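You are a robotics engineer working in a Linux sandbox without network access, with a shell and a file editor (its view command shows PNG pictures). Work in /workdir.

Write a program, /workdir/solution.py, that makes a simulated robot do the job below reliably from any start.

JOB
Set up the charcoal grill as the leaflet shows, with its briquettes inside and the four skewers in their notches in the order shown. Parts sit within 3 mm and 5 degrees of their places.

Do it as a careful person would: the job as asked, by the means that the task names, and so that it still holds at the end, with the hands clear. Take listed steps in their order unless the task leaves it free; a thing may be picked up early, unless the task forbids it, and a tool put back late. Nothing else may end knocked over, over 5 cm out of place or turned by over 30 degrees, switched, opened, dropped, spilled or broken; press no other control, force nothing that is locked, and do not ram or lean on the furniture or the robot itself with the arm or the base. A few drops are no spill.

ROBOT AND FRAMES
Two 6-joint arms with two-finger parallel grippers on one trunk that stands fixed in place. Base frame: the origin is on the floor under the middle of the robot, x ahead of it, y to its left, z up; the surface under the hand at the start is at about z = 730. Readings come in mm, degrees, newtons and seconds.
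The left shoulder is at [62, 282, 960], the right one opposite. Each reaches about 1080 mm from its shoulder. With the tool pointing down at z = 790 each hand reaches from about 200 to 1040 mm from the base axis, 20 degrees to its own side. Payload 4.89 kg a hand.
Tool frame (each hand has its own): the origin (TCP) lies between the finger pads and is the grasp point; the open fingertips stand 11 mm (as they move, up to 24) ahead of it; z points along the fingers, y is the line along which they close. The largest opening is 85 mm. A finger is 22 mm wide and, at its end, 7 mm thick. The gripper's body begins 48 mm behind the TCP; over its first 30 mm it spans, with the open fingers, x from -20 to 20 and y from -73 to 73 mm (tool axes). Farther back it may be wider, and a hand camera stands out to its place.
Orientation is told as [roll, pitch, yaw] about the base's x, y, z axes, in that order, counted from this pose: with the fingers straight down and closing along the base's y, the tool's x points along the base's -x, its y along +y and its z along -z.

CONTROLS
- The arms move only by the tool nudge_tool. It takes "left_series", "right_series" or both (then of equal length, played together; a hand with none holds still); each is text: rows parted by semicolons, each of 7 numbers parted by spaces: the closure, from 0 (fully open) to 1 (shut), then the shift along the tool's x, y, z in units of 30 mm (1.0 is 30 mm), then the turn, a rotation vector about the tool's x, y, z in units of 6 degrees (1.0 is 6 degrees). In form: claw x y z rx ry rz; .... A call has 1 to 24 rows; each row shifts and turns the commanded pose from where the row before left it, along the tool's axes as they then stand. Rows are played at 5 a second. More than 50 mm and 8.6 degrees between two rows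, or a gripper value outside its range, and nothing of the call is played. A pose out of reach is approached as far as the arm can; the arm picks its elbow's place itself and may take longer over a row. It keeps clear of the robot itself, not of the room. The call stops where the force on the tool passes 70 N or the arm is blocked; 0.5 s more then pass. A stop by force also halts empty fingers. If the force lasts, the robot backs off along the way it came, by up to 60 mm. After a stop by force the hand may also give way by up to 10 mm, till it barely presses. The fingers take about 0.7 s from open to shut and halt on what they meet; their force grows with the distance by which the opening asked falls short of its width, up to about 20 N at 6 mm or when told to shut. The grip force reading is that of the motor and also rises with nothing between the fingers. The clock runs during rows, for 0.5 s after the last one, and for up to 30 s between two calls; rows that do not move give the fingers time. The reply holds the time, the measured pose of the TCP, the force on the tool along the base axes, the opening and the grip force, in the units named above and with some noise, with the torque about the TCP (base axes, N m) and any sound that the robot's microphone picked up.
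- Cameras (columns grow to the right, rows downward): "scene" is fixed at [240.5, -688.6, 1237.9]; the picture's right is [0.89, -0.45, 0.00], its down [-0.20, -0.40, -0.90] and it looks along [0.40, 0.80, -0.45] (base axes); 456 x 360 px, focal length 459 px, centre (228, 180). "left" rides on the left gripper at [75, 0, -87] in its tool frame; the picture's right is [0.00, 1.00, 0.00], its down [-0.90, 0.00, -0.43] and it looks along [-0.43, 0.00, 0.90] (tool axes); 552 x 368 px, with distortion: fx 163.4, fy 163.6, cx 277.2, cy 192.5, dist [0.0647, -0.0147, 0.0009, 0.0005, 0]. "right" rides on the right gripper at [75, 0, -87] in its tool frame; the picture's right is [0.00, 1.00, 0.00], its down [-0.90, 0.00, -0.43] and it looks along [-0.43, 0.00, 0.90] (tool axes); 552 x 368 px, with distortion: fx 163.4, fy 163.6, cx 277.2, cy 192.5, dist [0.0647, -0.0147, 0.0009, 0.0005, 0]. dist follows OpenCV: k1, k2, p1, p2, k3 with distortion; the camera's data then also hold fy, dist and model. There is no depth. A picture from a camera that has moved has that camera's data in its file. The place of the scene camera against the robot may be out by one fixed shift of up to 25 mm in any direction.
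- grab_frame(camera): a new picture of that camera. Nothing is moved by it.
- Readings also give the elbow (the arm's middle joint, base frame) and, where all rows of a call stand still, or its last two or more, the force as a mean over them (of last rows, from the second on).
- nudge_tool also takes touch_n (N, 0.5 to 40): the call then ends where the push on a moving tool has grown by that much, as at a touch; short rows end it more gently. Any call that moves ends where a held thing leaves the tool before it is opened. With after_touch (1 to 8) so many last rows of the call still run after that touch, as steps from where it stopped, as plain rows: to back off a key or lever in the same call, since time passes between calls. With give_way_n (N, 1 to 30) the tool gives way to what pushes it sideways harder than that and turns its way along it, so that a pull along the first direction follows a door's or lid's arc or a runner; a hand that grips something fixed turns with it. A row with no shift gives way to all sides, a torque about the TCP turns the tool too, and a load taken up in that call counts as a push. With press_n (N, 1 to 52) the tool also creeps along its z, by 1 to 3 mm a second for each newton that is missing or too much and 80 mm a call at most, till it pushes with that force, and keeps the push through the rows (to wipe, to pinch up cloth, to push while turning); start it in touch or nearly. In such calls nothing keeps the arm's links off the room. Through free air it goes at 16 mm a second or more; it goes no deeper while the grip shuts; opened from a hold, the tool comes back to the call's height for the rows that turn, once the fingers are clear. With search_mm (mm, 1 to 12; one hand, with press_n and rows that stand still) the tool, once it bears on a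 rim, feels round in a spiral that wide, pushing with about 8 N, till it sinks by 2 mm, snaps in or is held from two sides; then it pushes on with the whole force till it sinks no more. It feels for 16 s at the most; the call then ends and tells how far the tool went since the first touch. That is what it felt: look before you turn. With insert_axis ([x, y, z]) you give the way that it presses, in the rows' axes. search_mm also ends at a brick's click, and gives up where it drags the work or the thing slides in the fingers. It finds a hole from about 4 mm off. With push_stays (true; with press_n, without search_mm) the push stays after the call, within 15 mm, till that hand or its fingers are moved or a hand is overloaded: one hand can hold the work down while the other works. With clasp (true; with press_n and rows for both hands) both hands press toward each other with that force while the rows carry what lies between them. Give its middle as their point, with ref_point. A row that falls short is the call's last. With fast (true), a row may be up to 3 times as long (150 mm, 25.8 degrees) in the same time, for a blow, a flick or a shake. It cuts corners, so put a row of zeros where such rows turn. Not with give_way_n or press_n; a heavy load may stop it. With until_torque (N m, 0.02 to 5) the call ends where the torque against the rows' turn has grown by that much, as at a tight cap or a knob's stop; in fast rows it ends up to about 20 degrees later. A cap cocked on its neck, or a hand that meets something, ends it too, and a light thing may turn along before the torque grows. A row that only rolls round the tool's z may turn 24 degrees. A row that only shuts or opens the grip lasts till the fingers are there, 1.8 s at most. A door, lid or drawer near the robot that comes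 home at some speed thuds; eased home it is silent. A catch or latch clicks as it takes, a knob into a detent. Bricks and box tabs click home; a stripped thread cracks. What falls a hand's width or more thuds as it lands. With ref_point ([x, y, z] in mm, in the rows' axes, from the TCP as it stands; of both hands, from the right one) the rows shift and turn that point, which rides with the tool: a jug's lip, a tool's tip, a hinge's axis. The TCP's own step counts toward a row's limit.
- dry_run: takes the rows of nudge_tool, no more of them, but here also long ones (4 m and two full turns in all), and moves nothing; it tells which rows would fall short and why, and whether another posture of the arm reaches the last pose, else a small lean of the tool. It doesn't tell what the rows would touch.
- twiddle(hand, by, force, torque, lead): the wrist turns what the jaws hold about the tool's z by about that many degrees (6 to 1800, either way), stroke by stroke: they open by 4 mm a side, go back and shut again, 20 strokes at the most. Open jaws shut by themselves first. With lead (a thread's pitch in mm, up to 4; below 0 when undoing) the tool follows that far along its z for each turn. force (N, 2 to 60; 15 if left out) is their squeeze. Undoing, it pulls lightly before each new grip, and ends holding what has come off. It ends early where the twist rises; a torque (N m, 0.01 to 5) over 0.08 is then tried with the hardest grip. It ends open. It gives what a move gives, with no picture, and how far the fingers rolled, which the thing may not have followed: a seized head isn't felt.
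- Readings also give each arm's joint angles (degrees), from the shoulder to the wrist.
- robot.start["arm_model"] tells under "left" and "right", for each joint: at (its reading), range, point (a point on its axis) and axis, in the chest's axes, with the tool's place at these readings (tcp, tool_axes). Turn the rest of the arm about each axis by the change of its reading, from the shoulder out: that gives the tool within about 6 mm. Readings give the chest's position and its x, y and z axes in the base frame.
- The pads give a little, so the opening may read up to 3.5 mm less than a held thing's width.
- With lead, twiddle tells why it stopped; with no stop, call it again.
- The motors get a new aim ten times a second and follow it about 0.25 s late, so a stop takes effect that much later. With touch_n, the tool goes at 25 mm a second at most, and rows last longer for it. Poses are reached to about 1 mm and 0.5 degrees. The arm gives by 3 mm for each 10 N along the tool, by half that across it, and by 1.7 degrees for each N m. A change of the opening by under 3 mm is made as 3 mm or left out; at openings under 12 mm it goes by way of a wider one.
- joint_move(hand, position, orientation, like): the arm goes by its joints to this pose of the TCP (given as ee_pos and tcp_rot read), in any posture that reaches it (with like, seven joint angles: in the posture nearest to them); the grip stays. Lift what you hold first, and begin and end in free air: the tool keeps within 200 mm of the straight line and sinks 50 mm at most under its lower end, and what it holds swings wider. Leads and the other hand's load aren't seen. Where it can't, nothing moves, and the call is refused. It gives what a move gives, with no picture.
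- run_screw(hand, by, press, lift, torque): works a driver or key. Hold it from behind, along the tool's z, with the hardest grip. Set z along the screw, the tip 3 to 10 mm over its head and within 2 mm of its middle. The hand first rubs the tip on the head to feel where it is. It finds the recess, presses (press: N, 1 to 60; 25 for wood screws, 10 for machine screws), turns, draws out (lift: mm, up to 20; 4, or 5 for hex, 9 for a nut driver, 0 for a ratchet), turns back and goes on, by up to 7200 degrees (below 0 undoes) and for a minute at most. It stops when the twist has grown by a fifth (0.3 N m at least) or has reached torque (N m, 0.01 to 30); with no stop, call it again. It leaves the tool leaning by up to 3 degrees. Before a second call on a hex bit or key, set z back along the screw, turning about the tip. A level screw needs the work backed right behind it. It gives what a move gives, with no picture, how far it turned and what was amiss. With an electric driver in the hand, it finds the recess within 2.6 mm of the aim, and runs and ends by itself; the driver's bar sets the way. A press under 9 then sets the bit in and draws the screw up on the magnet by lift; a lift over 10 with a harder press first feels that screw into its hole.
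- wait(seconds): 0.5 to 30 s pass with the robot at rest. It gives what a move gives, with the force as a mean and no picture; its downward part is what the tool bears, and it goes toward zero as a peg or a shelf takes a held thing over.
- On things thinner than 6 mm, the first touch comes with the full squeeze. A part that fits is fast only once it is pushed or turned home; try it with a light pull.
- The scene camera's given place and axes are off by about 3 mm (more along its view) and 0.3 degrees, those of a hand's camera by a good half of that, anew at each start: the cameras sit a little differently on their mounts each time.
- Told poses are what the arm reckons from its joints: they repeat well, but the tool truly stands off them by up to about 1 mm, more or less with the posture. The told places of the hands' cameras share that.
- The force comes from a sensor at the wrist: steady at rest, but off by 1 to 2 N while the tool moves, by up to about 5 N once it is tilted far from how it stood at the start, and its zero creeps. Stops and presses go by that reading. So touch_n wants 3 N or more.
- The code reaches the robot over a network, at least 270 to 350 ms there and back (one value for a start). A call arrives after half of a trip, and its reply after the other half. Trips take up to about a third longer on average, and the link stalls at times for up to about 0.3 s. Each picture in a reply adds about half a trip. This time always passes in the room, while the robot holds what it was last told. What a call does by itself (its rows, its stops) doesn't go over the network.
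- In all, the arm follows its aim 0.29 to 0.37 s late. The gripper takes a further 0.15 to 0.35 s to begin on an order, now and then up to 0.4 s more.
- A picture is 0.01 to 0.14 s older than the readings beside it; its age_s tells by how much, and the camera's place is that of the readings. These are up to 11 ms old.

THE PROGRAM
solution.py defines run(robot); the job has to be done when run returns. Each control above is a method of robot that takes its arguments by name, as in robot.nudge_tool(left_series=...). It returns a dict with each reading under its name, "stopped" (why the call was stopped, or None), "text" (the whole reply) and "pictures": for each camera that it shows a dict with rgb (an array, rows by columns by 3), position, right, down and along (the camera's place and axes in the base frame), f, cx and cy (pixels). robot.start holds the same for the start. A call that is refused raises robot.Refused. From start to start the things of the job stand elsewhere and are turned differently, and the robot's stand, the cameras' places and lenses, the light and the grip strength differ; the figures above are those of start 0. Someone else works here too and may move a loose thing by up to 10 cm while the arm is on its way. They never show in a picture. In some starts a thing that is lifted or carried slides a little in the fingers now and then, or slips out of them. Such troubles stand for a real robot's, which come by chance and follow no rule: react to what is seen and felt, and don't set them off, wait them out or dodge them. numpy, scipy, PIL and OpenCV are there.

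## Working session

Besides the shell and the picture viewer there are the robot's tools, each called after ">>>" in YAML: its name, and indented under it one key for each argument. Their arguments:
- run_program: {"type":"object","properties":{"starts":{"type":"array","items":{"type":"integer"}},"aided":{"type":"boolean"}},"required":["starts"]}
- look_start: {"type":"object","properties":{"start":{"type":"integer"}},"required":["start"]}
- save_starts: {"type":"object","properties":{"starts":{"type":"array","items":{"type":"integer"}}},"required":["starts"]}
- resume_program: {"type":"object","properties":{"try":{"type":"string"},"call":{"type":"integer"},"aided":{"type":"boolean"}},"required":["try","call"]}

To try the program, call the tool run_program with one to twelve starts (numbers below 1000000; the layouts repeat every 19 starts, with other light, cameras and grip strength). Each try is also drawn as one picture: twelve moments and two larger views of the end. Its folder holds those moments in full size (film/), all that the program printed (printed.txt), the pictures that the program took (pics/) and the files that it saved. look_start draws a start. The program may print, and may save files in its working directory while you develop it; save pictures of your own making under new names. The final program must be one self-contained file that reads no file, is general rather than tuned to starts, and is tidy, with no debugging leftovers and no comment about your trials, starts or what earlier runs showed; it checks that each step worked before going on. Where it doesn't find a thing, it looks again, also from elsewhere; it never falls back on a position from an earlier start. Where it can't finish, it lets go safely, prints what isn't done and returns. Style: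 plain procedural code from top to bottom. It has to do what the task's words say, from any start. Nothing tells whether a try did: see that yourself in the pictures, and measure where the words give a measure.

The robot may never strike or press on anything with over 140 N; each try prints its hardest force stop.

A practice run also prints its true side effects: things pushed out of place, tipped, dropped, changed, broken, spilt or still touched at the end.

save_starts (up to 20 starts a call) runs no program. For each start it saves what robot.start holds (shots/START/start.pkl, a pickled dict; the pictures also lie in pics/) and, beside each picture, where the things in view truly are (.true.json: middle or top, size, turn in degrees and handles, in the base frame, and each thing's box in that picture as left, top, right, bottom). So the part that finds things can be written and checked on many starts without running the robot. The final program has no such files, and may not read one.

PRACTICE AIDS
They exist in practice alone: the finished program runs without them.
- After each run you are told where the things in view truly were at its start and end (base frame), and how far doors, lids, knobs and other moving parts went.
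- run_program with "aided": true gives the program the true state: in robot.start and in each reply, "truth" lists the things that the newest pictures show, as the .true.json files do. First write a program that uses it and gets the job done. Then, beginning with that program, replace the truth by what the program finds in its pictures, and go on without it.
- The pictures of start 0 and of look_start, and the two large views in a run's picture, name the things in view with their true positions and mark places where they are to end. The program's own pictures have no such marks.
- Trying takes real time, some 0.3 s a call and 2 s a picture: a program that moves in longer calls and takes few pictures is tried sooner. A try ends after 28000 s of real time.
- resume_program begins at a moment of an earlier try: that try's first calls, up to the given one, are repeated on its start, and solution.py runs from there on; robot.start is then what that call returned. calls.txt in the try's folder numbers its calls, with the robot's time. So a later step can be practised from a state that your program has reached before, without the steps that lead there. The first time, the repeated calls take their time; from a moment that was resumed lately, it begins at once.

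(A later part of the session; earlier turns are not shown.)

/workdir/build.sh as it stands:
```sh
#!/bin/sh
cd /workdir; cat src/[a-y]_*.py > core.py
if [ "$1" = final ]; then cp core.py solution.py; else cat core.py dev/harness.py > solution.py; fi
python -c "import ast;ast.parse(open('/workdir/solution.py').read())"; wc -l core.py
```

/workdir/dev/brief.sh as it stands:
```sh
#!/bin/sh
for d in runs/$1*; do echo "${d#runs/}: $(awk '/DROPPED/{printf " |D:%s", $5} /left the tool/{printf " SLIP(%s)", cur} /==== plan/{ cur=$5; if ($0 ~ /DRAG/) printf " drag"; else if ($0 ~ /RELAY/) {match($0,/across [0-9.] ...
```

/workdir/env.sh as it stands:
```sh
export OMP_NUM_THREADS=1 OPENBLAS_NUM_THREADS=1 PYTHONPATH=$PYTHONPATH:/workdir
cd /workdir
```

>>> run_program:
  starts: [912,913,914,915,916,917,918,919,920,921,922,925]
  aided: true

```text
start 912: the program ran to its end; ended at 1085 s after 477 calls; force stops 0; side effects: none; picture: runs/036_start912/film.png
truly, at the start (base frame, mm): grill base middle [573.0, 102.0, 781.0], turned -92.0 degrees; ash pan middle [435.0, 304.0, 739.0], turned 95.0 degrees; fire grate middle [583.0, 450.0, 740.0], turned 67.0 degrees; charcoal briquette middle [647.0, -148.0, 742.0], turned 74.0 degrees; charcoal briquette middle [755.0, 392.0, 742.0], turned 50.0 degrees; charcoal briquette middle [861.0, 439.0, 742.0], turned 138.0 degrees; charcoal briquette middle [791.0, 266.0, 742.0], turned 122.0 degrees; charcoal briquette middle [548.0, 268.0, 742.0], turned -115.0 degrees; long clay wall middle [725.0, 110.0, 773.0], turned -90.0 degrees; short clay wall middle [685.0, 170.0, 773.0], turned -90.0 degrees; long clay wall middle [765.0, 110.0, 773.0], turned -90.0 degrees; short clay wall middle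 [685.0, 50.0, 773.0], turned -90.0 degrees; notched rail middle [823.0, -93.0, 739.0], turned -97.0 degrees; notched rail middle [748.0, -230.0, 739.0], turned -94.0 degrees; tomato skewer middle [510.0, -230.0, 758.0], turned -77.0 degrees; shallot skewer middle [483.0, -109.0, 758.0], turned -77.0 degrees
truly, at the end (base frame, mm): grill base middle [573.0, 102.0, 781.0], turned -92.0 degrees; ash pan middle [574.0, 103.0, 759.0], turned 88.0 degrees; fire grate middle [573.0, 102.0, 772.0], turned 89.0 degrees; charcoal briquette middle [571.0, 40.0, 784.0], turned 88.0 degrees; charcoal briquette middle [575.0, 133.0, 784.0], turned 88.0 degrees; charcoal briquette middle [573.0, 102.0, 784.0], turned 88.0 degrees; charcoal briquette middle [572.0, 70.0, 784.0], turned 88.0 degrees; charcoal briquette middle [575.0, 165.0, 784.0], turned -92.0 degrees; long clay wall middle [623.0, 100.0, 785.0], turned -92.0 degrees; short clay wall middle [571.0, 2.0, 785.0], turned 178.0 degrees; long clay wall middle [523.0, 105.0, 785.0], turned -92.0 degrees; short clay wall middle [576.0, 203.0, 785.0], turned -2.0 degrees; notched rail middle [623.0, 101.0, 829.0], turned -92.0 degrees; notched rail middle [523.0, 103.0, 829.0], turned -92.0 degrees; tomato skewer middle [576.0, 168.0, 829.0], turned -89.0 degrees; shallot skewer middle [574.0, 124.0, 829.0], turned -92.0 degrees

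start 913: the program ran to its end; ended at 1182 s after 518 calls; force stops 0; side effects: none; picture: runs/036_start913/film.png
truly, at the start (base frame, mm): grill base middle [524.0, 126.0, 781.0], turned -94.0 degrees; ash pan middle [388.0, 311.0, 739.0], turned -88.0 degrees; fire grate middle [524.0, 391.0, 740.0], turned -116.0 degrees; charcoal briquette middle [679.0, 447.0, 742.0], turned -2.0 degrees; charcoal briquette middle [842.0, 513.0, 742.0], turned 119.0 degrees; charcoal briquette middle [689.0, 334.0, 742.0], turned 142.0 degrees; charcoal briquette middle [721.0, 261.0, 742.0], turned 90.0 degrees; charcoal briquette middle [783.0, 151.0, 742.0], turned 114.0 degrees; long clay wall middle [675.0, 110.0, 773.0], turned -90.0 degrees; short clay wall middle [635.0, 170.0, 773.0], turned -90.0 degrees; long clay wall middle [715.0, 110.0, 773.0], turned -90.0 degrees; short clay wall middle [635.0, 50.0, 773.0], turned -90.0 degrees; notched rail middle [634.0, -149.0, 739.0], turned -91.0 degrees; notched rail middle [689.0, -178.0, 739.0], turned -82.0 degrees; tomato skewer middle [495.0, -229.0, 758.0], turned -75.0 degrees; shallot skewer middle [463.0, -109.0, 758.0], turned -75.0 degrees
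truly, at the end (base frame, mm): grill base middle [524.0, 126.0, 781.0], turned -94.0 degrees; ash pan middle [524.0, 127.0, 759.0], turned -93.0 degrees; fire grate middle [524.0, 126.0, 772.0], turned -94.0 degrees; charcoal briquette middle [523.0, 126.0, 784.0], turned -94.0 degrees; charcoal briquette middle [525.0, 158.0, 784.0], turned 86.0 degrees; charcoal briquette middle [520.0, 64.0, 784.0], turned 86.0 degrees; charcoal briquette middle [528.0, 189.0, 784.0], turned 86.0 degrees; charcoal briquette middle [522.0, 95.0, 784.0], turned 86.0 degrees; long clay wall middle [574.0, 124.0, 785.0], turned -94.0 degrees; short clay wall middle [529.0, 227.0, 785.0], turned -4.0 degrees; long clay wall middle [473.0, 131.0, 785.0], turned -94.0 degrees; short clay wall middle [516.0, 26.0, 785.0], turned -4.0 degrees; notched rail middle [474.0, 130.0, 830.0], turned -94.0 degrees; notched rail middle [574.0, 123.0, 829.0], turned -94.0 degrees; tomato skewer middle [528.0, 193.0, 829.0], turned -93.0 degrees; shallot skewer middle [525.0, 148.0, 829.0], turned -94.0 degrees

start 914: the program ran to its end; ended at 952 s after 442 calls; force stops 0; side effects: none; picture: runs/036_start914/film.png
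truly, at the start (base frame, mm): grill base middle [563.0, 195.0, 781.0], turned -85.0 degrees; ash pan middle [477.0, 429.0, 739.0], turned -124.0 degrees; fire grate middle [617.0, 527.0, 740.0], turned -95.0 degrees; charcoal briquette middle [438.0, 274.0, 742.0], turned 33.0 degrees; charcoal briquette middle [880.0, 508.0, 742.0], turned -155.0 degrees; charcoal briquette middle [614.0, 388.0, 742.0], turned 42.0 degrees; charcoal briquette middle [820.0, 490.0, 742.0], turned 16.0 degrees; charcoal briquette middle [723.0, 477.0, 742.0], turned 67.0 degrees; long clay wall middle [752.0, 239.0, 773.0], turned -72.0 degrees; short clay wall middle [696.0, 284.0, 773.0], turned -72.0 degrees; long clay wall middle [791.0, 251.0, 773.0], turned -72.0 degrees; short clay wall middle [732.0, 169.0, 773.0], turned -72.0 degrees; notched rail middle [699.0, -111.0, 739.0], turned -79.0 degrees; notched rail middle [854.0, -139.0, 739.0], turned 88.0 degrees; tomato skewer middle [540.0, -151.0, 758.0], turned -64.0 degrees; shallot skewer middle [486.0, -40.0, 758.0], turned -64.0 degrees
truly, at the end (base frame, mm): grill base middle [563.0, 195.0, 781.0], turned -85.0 degrees; ash pan middle [563.0, 194.0, 759.0], turned -85.0 degrees; fire grate middle [563.0, 195.0, 772.0], turned -85.0 degrees; charcoal briquette middle [558.0, 258.0, 784.0], turned 95.0 degrees; charcoal briquette middle [566.0, 164.0, 784.0], turned 95.0 degrees; charcoal briquette middle [561.0, 226.0, 784.0], turned 95.0 degrees; charcoal briquette middle [569.0, 131.0, 784.0], turned -85.0 degrees; charcoal briquette middle [563.0, 195.0, 784.0], turned 95.0 degrees; long clay wall middle [514.0, 191.0, 785.0], turned -85.0 degrees; short clay wall middle [555.0, 294.0, 785.0], turned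 5.0 degrees; long clay wall middle [614.0, 199.0, 785.0], turned -85.0 degrees; short clay wall middle [572.0, 94.0, 785.0], turned 5.0 degrees; notched rail middle [514.0, 190.0, 829.0], turned -85.0 degrees; notched rail middle [613.0, 199.0, 829.0], turned 95.0 degrees; tomato skewer middle [558.0, 260.0, 829.0], turned -85.0 degrees; shallot skewer middle [562.0, 216.0, 829.0], turned -85.0 degrees

start 915: the program ran to its end; ended at 1167 s after 525 calls; force stops 0; side effects: none; picture: runs/036_start915/film.png
truly, at the start (base frame, mm): grill base middle [659.0, 151.0, 781.0], turned 82.0 degrees; ash pan middle [596.0, 406.0, 739.0], turned 90.0 degrees; fire grate middle [715.0, 389.0, 740.0], turned -98.0 degrees; charcoal briquette middle [843.0, 529.0, 742.0], turned 136.0 degrees; charcoal briquette middle [832.0, 382.0, 742.0], turned 102.0 degrees; charcoal briquette middle [956.0, 196.0, 742.0], turned -168.0 degrees; charcoal briquette middle [933.0, 395.0, 742.0], turned -100.0 degrees; charcoal briquette middle [991.0, 540.0, 742.0], turned -41.0 degrees; long clay wall middle [847.0, 200.0, 773.0], turned -93.0 degrees; short clay wall middle [810.0, 262.0, 773.0], turned -93.0 degrees; long clay wall middle [887.0, 198.0, 773.0], turned -93.0 degrees; short clay wall middle [804.0, 142.0, 773.0], turned -93.0 degrees; notched rail middle [819.0, -123.0, 739.0], turned -103.0 degrees; notched rail middle [974.0, -144.0, 739.0], turned -79.0 degrees; tomato skewer middle [664.0, -140.0, 758.0], turned -91.0 degrees; shallot skewer middle [666.0, -16.0, 758.0], turned -91.0 degrees
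truly, at the end (base frame, mm): grill base middle [659.0, 151.0, 781.0], turned 82.0 degrees; ash pan middle [660.0, 151.0, 759.0], turned 82.0 degrees; fire grate middle [660.0, 151.0, 772.0], turned -98.0 degrees; charcoal briquette middle [655.0, 121.0, 784.0], turned 82.0 degrees; charcoal briquette middle [650.0, 89.0, 784.0], turned 82.0 degrees; charcoal briquette middle [669.0, 214.0, 784.0], turned -98.0 degrees; charcoal briquette middle [665.0, 182.0, 784.0], turned -98.0 degrees; charcoal briquette middle [660.0, 150.0, 784.0], turned -99.0 degrees; long clay wall middle [709.0, 144.0, 785.0], turned -99.0 degrees; short clay wall middle [645.0, 52.0, 785.0], turned 172.0 degrees; long clay wall middle [610.0, 157.0, 785.0], turned -98.0 degrees; short clay wall middle [674.0, 249.0, 785.0], turned -9.0 degrees; notched rail middle [709.0, 144.0, 829.0], turned -98.0 degrees; notched rail middle [610.0, 158.0, 829.0], turned -98.0 degrees; tomato skewer middle [668.0, 216.0, 829.0], turned -98.0 degrees; shallot skewer middle [661.0, 173.0, 829.0], turned -98.0 degrees

start 916: the program ran to its end; ended at 994 s after 454 calls; force stops 0; side effects: none; picture: runs/036_start916/film.png
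truly, at the start (base frame, mm): grill base middle [519.0, 124.0, 781.0], turned 23.0 degrees; ash pan middle [443.0, 396.0, 739.0], turned 93.0 degrees; fire grate middle [560.0, 349.0, 740.0], turned -103.0 degrees; charcoal briquette middle [795.0, 372.0, 742.0], turned 172.0 degrees; charcoal briquette middle [723.0, 359.0, 742.0], turned -22.0 degrees; charcoal briquette middle [696.0, 467.0, 742.0], turned 100.0 degrees; charcoal briquette middle [737.0, 274.0, 742.0], turned -106.0 degrees; charcoal briquette middle [649.0, 541.0, 742.0], turned -174.0 degrees; long clay wall middle [764.0, 96.0, 773.0], turned -92.0 degrees; short clay wall middle [726.0, 158.0, 773.0], turned -92.0 degrees; long clay wall middle [804.0, 95.0, 773.0], turned -92.0 degrees; short clay wall middle [722.0, 38.0, 773.0], turned -92.0 degrees; notched rail middle [685.0, -146.0, 739.0], turned -83.0 degrees; notched rail middle [836.0, -169.0, 739.0], turned -109.0 degrees; tomato skewer middle [553.0, -157.0, 758.0], turned -89.0 degrees; shallot skewer middle [550.0, -33.0, 758.0], turned -89.0 degrees
truly, at the end (base frame, mm): grill base middle [519.0, 124.0, 781.0], turned 23.0 degrees; ash pan middle [519.0, 123.0, 759.0], turned 23.0 degrees; fire grate middle [519.0, 124.0, 772.0], turned -157.0 degrees; charcoal briquette middle [548.0, 136.0, 784.0], turned -157.0 degrees; charcoal briquette middle [576.0, 148.0, 784.0], turned 23.0 degrees; charcoal briquette middle [490.0, 111.0, 784.0], turned 23.0 degrees; charcoal briquette middle [462.0, 99.0, 784.0], turned -157.0 degrees; charcoal briquette middle [519.0, 124.0, 784.0], turned -157.0 degrees; long clay wall middle [539.0, 78.0, 785.0], turned -157.0 degrees; short clay wall middle [611.0, 164.0, 785.0],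 turned -67.0 degrees; long clay wall middle [500.0, 170.0, 785.0], turned -157.0 degrees; short clay wall middle [426.0, 85.0, 785.0], turned -67.0 degrees; notched rail middle [539.0, 78.0, 829.0], turned -157.0 degrees; notched rail middle [499.0, 169.0, 829.0], turned -157.0 degrees; tomato skewer middle [580.0, 149.0, 829.0], turned -156.0 degrees; shallot skewer middle [539.0, 132.0, 829.0], turned -154.0 degrees

start 917: the program ran to its end; ended at 1178 s after 518 calls; force stops 0; side effects: none; picture: runs/036_start917/film.png
truly, at the start (base frame, mm): grill base middle [625.0, 128.0, 781.0], turned -93.0 degrees; ash pan middle [512.0, 478.0, 739.0], turned 106.0 degrees; fire grate middle [665.0, 366.0, 740.0], turned -90.0 degrees; charcoal briquette middle [499.0, 263.0, 742.0], turned -137.0 degrees; charcoal briquette middle [846.0, 513.0, 742.0], turned -12.0 degrees; charcoal briquette middle [764.0, 464.0, 742.0], turned 161.0 degrees; charcoal briquette middle [652.0, 539.0, 742.0], turned 109.0 degrees; charcoal briquette middle [837.0, 364.0, 742.0], turned -33.0 degrees; long clay wall middle [803.0, 200.0, 773.0], turned -82.0 degrees; short clay wall middle [756.0, 254.0, 773.0], turned -82.0 degrees; long clay wall middle [843.0, 205.0, 773.0], turned -82.0 degrees; short clay wall middle [772.0, 135.0, 773.0], turned -82.0 degrees; notched rail middle [878.0, -145.0, 739.0], turned 98.0 degrees; notched rail middle [741.0, -131.0, 739.0], turned 128.0 degrees; tomato skewer middle [528.0, -182.0, 758.0], turned -95.0 degrees; shallot skewer middle [539.0, -58.0, 758.0], turned -95.0 degrees
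truly, at the end (base frame, mm): grill base middle [625.0, 128.0, 781.0], turned -93.0 degrees; ash pan middle [626.0, 127.0, 759.0], turned 87.0 degrees; fire grate middle [625.0, 128.0, 772.0], turned -93.0 degrees; charcoal briquette middle [629.0, 191.0, 784.0], turned -93.0 degrees; charcoal briquette middle [623.0, 97.0, 784.0], turned -93.0 degrees; charcoal briquette middle [625.0, 129.0, 784.0], turned 87.0 degrees; charcoal briquette middle [627.0, 160.0, 784.0], turned 87.0 degrees; charcoal briquette middle [622.0, 66.0, 784.0], turned -94.0 degrees; long clay wall middle [676.0, 126.0, 785.0], turned -93.0 degrees; short clay wall middle [620.0, 28.0, 785.0], turned 177.0 degrees; long clay wall middle [576.0, 131.0, 785.0], turned -93.0 degrees; short clay wall middle [630.0, 228.0, 785.0], turned -3.0 degrees; notched rail middle [575.0, 132.0, 829.0], turned 87.0 degrees; notched rail middle [676.0, 126.0, 829.0], turned 87.0 degrees; tomato skewer middle [629.0, 194.0, 829.0], turned -93.0 degrees; shallot skewer middle [627.0, 150.0, 829.0], turned -93.0 degrees

start 918: the program ran to its end; ended at 1227 s after 528 calls; force stops 0; side effects: none; picture: runs/036_start918/film.png
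truly, at the start (base frame, mm): grill base middle [683.0, 177.0, 781.0], turned -90.0 degrees; ash pan middle [556.0, 410.0, 739.0], turned -85.0 degrees; fire grate middle [663.0, 407.0, 740.0], turned -96.0 degrees; charcoal briquette middle [576.0, 90.0, 742.0], turned 158.0 degrees; charcoal briquette middle [541.0, 264.0, 742.0], turned -171.0 degrees; charcoal briquette middle [876.0, 471.0, 742.0], turned -110.0 degrees; charcoal briquette middle [649.0, 578.0, 742.0], turned -52.0 degrees; charcoal briquette middle [754.0, 543.0, 742.0], turned 0.0 degrees; long clay wall middle [861.0, 171.0, 773.0], turned -70.0 degrees; short clay wall middle [803.0, 213.0, 773.0], turned -70.0 degrees; long clay wall middle [898.0, 185.0, 773.0], turned -70.0 degrees; short clay wall middle [844.0, 101.0, 773.0], turned -70.0 degrees; notched rail middle [775.0, -87.0, 739.0], turned -88.0 degrees; notched rail middle [870.0, -144.0, 739.0], turned 63.0 degrees; tomato skewer middle [624.0, -176.0, 758.0], turned -79.0 degrees; shallot skewer middle [600.0, -54.0, 758.0], turned -79.0 degrees
truly, at the end (base frame, mm): grill base middle [683.0, 177.0, 781.0], turned -90.0 degrees; ash pan middle [683.0, 177.0, 759.0], turned -90.0 degrees; fire grate middle [683.0, 177.0, 772.0], turned -90.0 degrees; charcoal briquette middle [682.0, 114.0, 784.0], turned 90.0 degrees; charcoal briquette middle [683.0, 240.0, 784.0], turned -90.0 degrees; charcoal briquette middle [684.0, 209.0, 784.0], turned -91.0 degrees; charcoal briquette middle [683.0, 178.0, 784.0], turned -90.0 degrees; charcoal briquette middle [682.0, 145.0, 784.0], turned -91.0 degrees; long clay wall middle [733.0, 176.0, 785.0], turned -90.0 degrees; short clay wall middle [683.0, 277.0, 785.0], turned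 0.0 degrees; long clay wall middle [633.0, 177.0, 785.0], turned -90.0 degrees; short clay wall middle [682.0, 77.0, 785.0], turned 0.0 degrees; notched rail middle [733.0, 176.0, 829.0], turned -90.0 degrees; notched rail middle [633.0, 177.0, 829.0], turned 89.0 degrees; tomato skewer middle [684.0, 243.0, 829.0], turned -90.0 degrees; shallot skewer middle [683.0, 199.0, 829.0], turned -90.0 degrees

start 919: the program ran to its end; ended at 1013 s after 442 calls; force stops 0; side effects: none; picture: runs/036_start919/film.png
truly, at the start (base frame, mm): grill base middle [573.0, 115.0, 781.0], turned -121.0 degrees; ash pan middle [547.0, 395.0, 739.0], turned 82.0 degrees; fire grate middle [666.0, 347.0, 740.0], turned -90.0 degrees; charcoal briquette middle [824.0, 368.0, 742.0], turned 60.0 degrees; charcoal briquette middle [827.0, 471.0, 742.0], turned -98.0 degrees; charcoal briquette middle [864.0, 266.0, 742.0], turned -33.0 degrees; charcoal briquette middle [783.0, 541.0, 742.0], turned 126.0 degrees; charcoal briquette middle [709.0, 509.0, 742.0], turned 29.0 degrees; long clay wall middle [821.0, 95.0, 773.0], turned -93.0 degrees; short clay wall middle [784.0, 157.0, 773.0], turned -93.0 degrees; long clay wall middle [861.0, 93.0, 773.0], turned -93.0 degrees; short clay wall middle [778.0, 37.0, 773.0], turned -93.0 degrees; notched rail middle [731.0, -125.0, 739.0], turned -90.0 degrees; notched rail middle [819.0, -161.0, 739.0], turned 110.0 degrees; tomato skewer middle [602.0, -232.0, 758.0], turned -98.0 degrees; shallot skewer middle [619.0, -110.0, 758.0], turned -98.0 degrees
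truly, at the end (base frame, mm): grill base middle [573.0, 115.0, 781.0], turned -121.0 degrees; ash pan middle [573.0, 115.0, 759.0], turned 59.0 degrees; fire grate middle [573.0, 115.0, 772.0], turned -121.0 degrees; charcoal briquette middle [607.0, 169.0, 784.0], turned 59.0 degrees; charcoal briquette middle [589.0, 141.0, 784.0], turned -121.0 degrees; charcoal briquette middle [540.0, 62.0, 784.0], turned -121.0 degrees; charcoal briquette middle [573.0, 115.0, 784.0], turned 59.0 degrees; charcoal briquette middle [557.0, 88.0, 784.0], turned 59.0 degrees; long clay wall middle [617.0, 89.0, 785.0], turned -121.0 degrees; short clay wall middle [625.0, 201.0, 785.0], turned -31.0 degrees; long clay wall middle [531.0, 141.0, 785.0], turned -121.0 degrees; short clay wall middle [520.0, 30.0, 785.0], turned -31.0 degrees; notched rail middle [616.0, 89.0, 829.0], turned -121.0 degrees; notched rail middle [530.0, 141.0, 829.0], turned 59.0 degrees; tomato skewer middle [607.0, 171.0, 829.0], turned -121.0 degrees; shallot skewer middle [584.0, 133.0, 829.0], turned -121.0 degrees

start 920: the program ran to its end; ended at 1100 s after 492 calls; force stops 0; side effects: none; picture: runs/036_start920/film.png
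truly, at the start (base frame, mm): grill base middle [516.0, 102.0, 781.0], turned -85.0 degrees; ash pan middle [383.0, 406.0, 739.0], turned -82.0 degrees; fire grate middle [496.0, 344.0, 740.0], turned -90.0 degrees; charcoal briquette middle [390.0, 115.0, 742.0], turned -70.0 degrees; charcoal briquette middle [770.0, 450.0, 742.0], turned 46.0 degrees; charcoal briquette middle [549.0, 494.0, 742.0], turned 36.0 degrees; charcoal briquette middle [629.0, 473.0, 742.0], turned -134.0 degrees; charcoal briquette middle [586.0, 308.0, 742.0], turned 147.0 degrees; long clay wall middle [708.0, 109.0, 773.0], turned -72.0 degrees; short clay wall middle [652.0, 155.0, 773.0], turned -72.0 degrees; long clay wall middle [746.0, 122.0, 773.0], turned -72.0 degrees; short clay wall middle [688.0, 40.0, 773.0], turned -72.0 degrees; notched rail middle [596.0, -183.0, 739.0], turned -78.0 degrees; notched rail middle [700.0, -182.0, 739.0], turned 104.0 degrees; tomato skewer middle [423.0, -208.0, 758.0], turned -87.0 degrees; shallot skewer middle [416.0, -84.0, 758.0], turned -87.0 degrees
truly, at the end (base frame, mm): grill base middle [516.0, 102.0, 781.0], turned -85.0 degrees; ash pan middle [516.0, 101.0, 759.0], turned -85.0 degrees; fire grate middle [516.0, 102.0, 772.0], turned -85.0 degrees; charcoal briquette middle [521.0, 40.0, 784.0], turned -85.0 degrees; charcoal briquette middle [510.0, 163.0, 784.0], turned 95.0 degrees; charcoal briquette middle [516.0, 102.0, 784.0], turned -85.0 degrees; charcoal briquette middle [513.0, 132.0, 784.0], turned -85.0 degrees; charcoal briquette middle [519.0, 71.0, 784.0], turned 95.0 degrees; long clay wall middle [466.0, 98.0, 785.0], turned -85.0 degrees; short clay wall middle [507.0, 202.0, 785.0], turned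 5.0 degrees; long clay wall middle [566.0, 107.0, 785.0], turned -85.0 degrees; short clay wall middle [524.0, 1.0, 785.0], turned 5.0 degrees; notched rail middle [466.0, 98.0, 829.0], turned -85.0 degrees; notched rail middle [566.0, 106.0, 829.0], turned 95.0 degrees; tomato skewer middle [511.0, 168.0, 829.0], turned -85.0 degrees; shallot skewer middle [514.0, 124.0, 829.0], turned -85.0 degrees

start 921: the program ran to its end; ended at 888 s after 423 calls; force stops 0; side effects: none; picture: runs/036_start921/film.png
truly, at the start (base frame, mm): grill base middle [514.0, 174.0, 781.0], turned -94.0 degrees; ash pan middle [453.0, 400.0, 739.0], turned 94.0 degrees; fire grate middle [573.0, 402.0, 740.0], turned -91.0 degrees; charcoal briquette middle [705.0, 314.0, 742.0], turned -135.0 degrees; charcoal briquette middle [845.0, 415.0, 742.0], turned -122.0 degrees; charcoal briquette middle [656.0, 408.0, 742.0], turned -147.0 degrees; charcoal briquette middle [733.0, 458.0, 742.0], turned 170.0 degrees; charcoal briquette middle [729.0, 573.0, 742.0], turned -114.0 degrees; long clay wall middle [707.0, 136.0, 773.0], turned -82.0 degrees; short clay wall middle [658.0, 190.0, 773.0], turned -82.0 degrees; long clay wall middle [746.0, 142.0, 773.0], turned -82.0 degrees; short clay wall middle [676.0, 71.0, 773.0], turned -82.0 degrees; notched rail middle [738.0, -167.0, 739.0], turned -100.0 degrees; notched rail middle [675.0, -175.0, 739.0], turned 93.0 degrees; tomato skewer middle [487.0, -171.0, 758.0], turned -105.0 degrees; shallot skewer middle [519.0, -51.0, 758.0], turned -105.0 degrees
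truly, at the end (base frame, mm): grill base middle [514.0, 174.0, 781.0], turned -94.0 degrees; ash pan middle [515.0, 174.0, 759.0], turned 87.0 degrees; fire grate middle [515.0, 174.0, 772.0], turned -94.0 degrees; charcoal briquette middle [518.0, 237.0, 784.0], turned -94.0 degrees; charcoal briquette middle [514.0, 174.0, 784.0], turned -94.0 degrees; charcoal briquette middle [517.0, 206.0, 784.0], turned -94.0 degrees; charcoal briquette middle [511.0, 111.0, 784.0], turned 86.0 degrees; charcoal briquette middle [513.0, 144.0, 784.0], turned -94.0 degrees; long clay wall middle [565.0, 171.0, 785.0], turned -94.0 degrees; short clay wall middle [520.0, 274.0, 785.0], turned -3.0 degrees; long clay wall middle [464.0, 178.0, 785.0], turned -94.0 degrees; short clay wall middle [507.0, 75.0, 785.0], turned -4.0 degrees; notched rail middle [565.0, 171.0, 829.0], turned -94.0 degrees; notched rail middle [465.0, 177.0, 829.0], turned 86.0 degrees; tomato skewer middle [519.0, 240.0, 829.0], turned -93.0 degrees; shallot skewer middle [517.0, 196.0, 829.0], turned -94.0 degrees

start 922: the program ran to its end; ended at 1162 s after 500 calls; force stops 0; side effects: none; picture: runs/036_start922/film.png
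truly, at the start (base frame, mm): grill base middle [618.0, 103.0, 781.0], turned -91.0 degrees; ash pan middle [511.0, 380.0, 739.0], turned 105.0 degrees; fire grate middle [696.0, 342.0, 740.0], turned -127.0 degrees; charcoal briquette middle [840.0, 431.0, 742.0], turned 142.0 degrees; charcoal briquette middle [893.0, 55.0, 742.0], turned 70.0 degrees; charcoal briquette middle [744.0, 535.0, 742.0], turned -134.0 degrees; charcoal briquette middle [620.0, 527.0, 742.0], turned -148.0 degrees; charcoal briquette middle [843.0, 346.0, 742.0], turned -102.0 degrees; long clay wall middle [777.0, 94.0, 773.0], turned -92.0 degrees; short clay wall middle [739.0, 155.0, 773.0], turned -92.0 degrees; long clay wall middle [817.0, 92.0, 773.0], turned -92.0 degrees; short clay wall middle [735.0, 35.0, 773.0], turned -92.0 degrees; notched rail middle [726.0, -190.0, 739.0], turned -109.0 degrees; notched rail middle [822.0, -217.0, 739.0], turned -102.0 degrees; tomato skewer middle [548.0, -194.0, 758.0], turned -86.0 degrees; shallot skewer middle [539.0, -70.0, 758.0], turned -86.0 degrees
truly, at the end (base frame, mm): grill base middle [618.0, 103.0, 781.0], turned -91.0 degrees; ash pan middle [619.0, 103.0, 759.0], turned 89.0 degrees; fire grate middle [618.0, 103.0, 772.0], turned -92.0 degrees; charcoal briquette middle [617.0, 71.0, 784.0], turned 89.0 degrees; charcoal briquette middle [618.0, 101.0, 784.0], turned 89.0 degrees; charcoal briquette middle [618.0, 134.0, 784.0], turned -91.0 degrees; charcoal briquette middle [616.0, 40.0, 784.0], turned 89.0 degrees; charcoal briquette middle [619.0, 164.0, 784.0], turned -91.0 degrees; long clay wall middle [668.0, 101.0, 785.0], turned -91.0 degrees; short clay wall middle [616.0, 2.0, 785.0], turned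 179.0 degrees; long clay wall middle [568.0, 104.0, 785.0], turned -91.0 degrees; short clay wall middle [620.0, 202.0, 785.0], turned -1.0 degrees; notched rail middle [668.0, 101.0, 829.0], turned -91.0 degrees; notched rail middle [568.0, 103.0, 829.0], turned -91.0 degrees; tomato skewer middle [619.0, 168.0, 829.0], turned -91.0 degrees; shallot skewer middle [619.0, 124.0, 829.0], turned -91.0 degrees

start 925: the program ran to its end; ended at 1154 s after 491 calls; force stops 0; side effects: none; picture: runs/036_start925/film.png
truly, at the start (base frame, mm): grill base middle [613.0, 122.0, 781.0], turned -91.0 degrees; ash pan middle [541.0, 299.0, 739.0], turned -177.0 degrees; fire grate middle [659.0, 463.0, 740.0], turned 175.0 degrees; charcoal briquette middle [496.0, 208.0, 742.0], turned -81.0 degrees; charcoal briquette middle [883.0, 511.0, 742.0], turned 119.0 degrees; charcoal briquette middle [755.0, 316.0, 742.0], turned 59.0 degrees; charcoal briquette middle [884.0, 321.0, 742.0], turned 164.0 degrees; charcoal briquette middle [678.0, 302.0, 742.0], turned -120.0 degrees; long clay wall middle [805.0, 95.0, 773.0], turned -87.0 degrees; short clay wall middle [761.0, 152.0, 773.0], turned -87.0 degrees; long clay wall middle [845.0, 97.0, 773.0], turned -87.0 degrees; short clay wall middle [769.0, 32.0, 773.0], turned -87.0 degrees; notched rail middle [742.0, -183.0, 739.0], turned -87.0 degrees; notched rail middle [816.0, -227.0, 739.0], turned -98.0 degrees; tomato skewer middle [563.0, -192.0, 758.0], turned -96.0 degrees; shallot skewer middle [577.0, -68.0, 758.0], turned -96.0 degrees
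truly, at the end (base frame, mm): grill base middle [613.0, 122.0, 781.0], turned -91.0 degrees; ash pan middle [613.0, 122.0, 759.0], turned 90.0 degrees; fire grate middle [613.0, 121.0, 772.0], turned 89.0 degrees; charcoal briquette middle [611.0, 91.0, 784.0], turned -91.0 degrees; charcoal briquette middle [612.0, 122.0, 784.0], turned 89.0 degrees; charcoal briquette middle [614.0, 153.0, 784.0], turned 89.0 degrees; charcoal briquette middle [612.0, 58.0, 784.0], turned 89.0 degrees; charcoal briquette middle [613.0, 184.0, 784.0], turned -91.0 degrees; long clay wall middle [562.0, 123.0, 785.0], turned -91.0 degrees; short clay wall middle [613.0, 222.0, 785.0], turned -1.0 degrees; long clay wall middle [663.0, 121.0, 785.0], turned -91.0 degrees; short clay wall middle [612.0, 21.0, 785.0], turned -1.0 degrees; notched rail middle [662.0, 121.0, 829.0], turned -91.0 degrees; notched rail middle [563.0, 122.0, 829.0], turned -91.0 degrees; tomato skewer middle [613.0, 188.0, 829.0], turned -90.0 degrees; shallot skewer middle [612.0, 143.0, 829.0], turned -91.0 degrees
```

```bash
cd /workdir && . ./env.sh && ./build.sh final && cmp core.py solution.py && wc -l solution.py && awk 'length>120' solution.py | wc -l && python -m py_compile solution.py && sh dev/brief.sh 036 | head -120
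```

```text
1679 core.py
1679 solution.py
0
036_start912:  H(briquette) SLIP(rail)
036_start913:  SLIP(briquette) r27 H(short) slid(short) H(short) SLIP(garlic)
036_start914:  pf(briquette)
036_start915:  H(briquette) slid(briquette) r27 blk(rail) pf(shallot) pf(shallot) pf(shallot) pf(shallot) pf(shallot) pf(shallot) pf(shallot) pf(shallot) pf(shallot) pf(shallot)
036_start916:  r27 SLIP(garlic)
036_start917:  H(briquette) pf(briquette) H(briquette) r27 H(short) slid(short)
036_start918:  pf(briquette) H(briquette) r27 SLIP(briquette) H(long) slid(long)
036_start919:  r27
036_start920:  pf(briquette) H(short) slid(short)
036_start921: 
036_start922:  r27 pf(briquette) r27 SLIP(briquette) r27
036_start925:  H(briquette) slid(briquette) SLIP(rail) drag SLIP(garlic)
```

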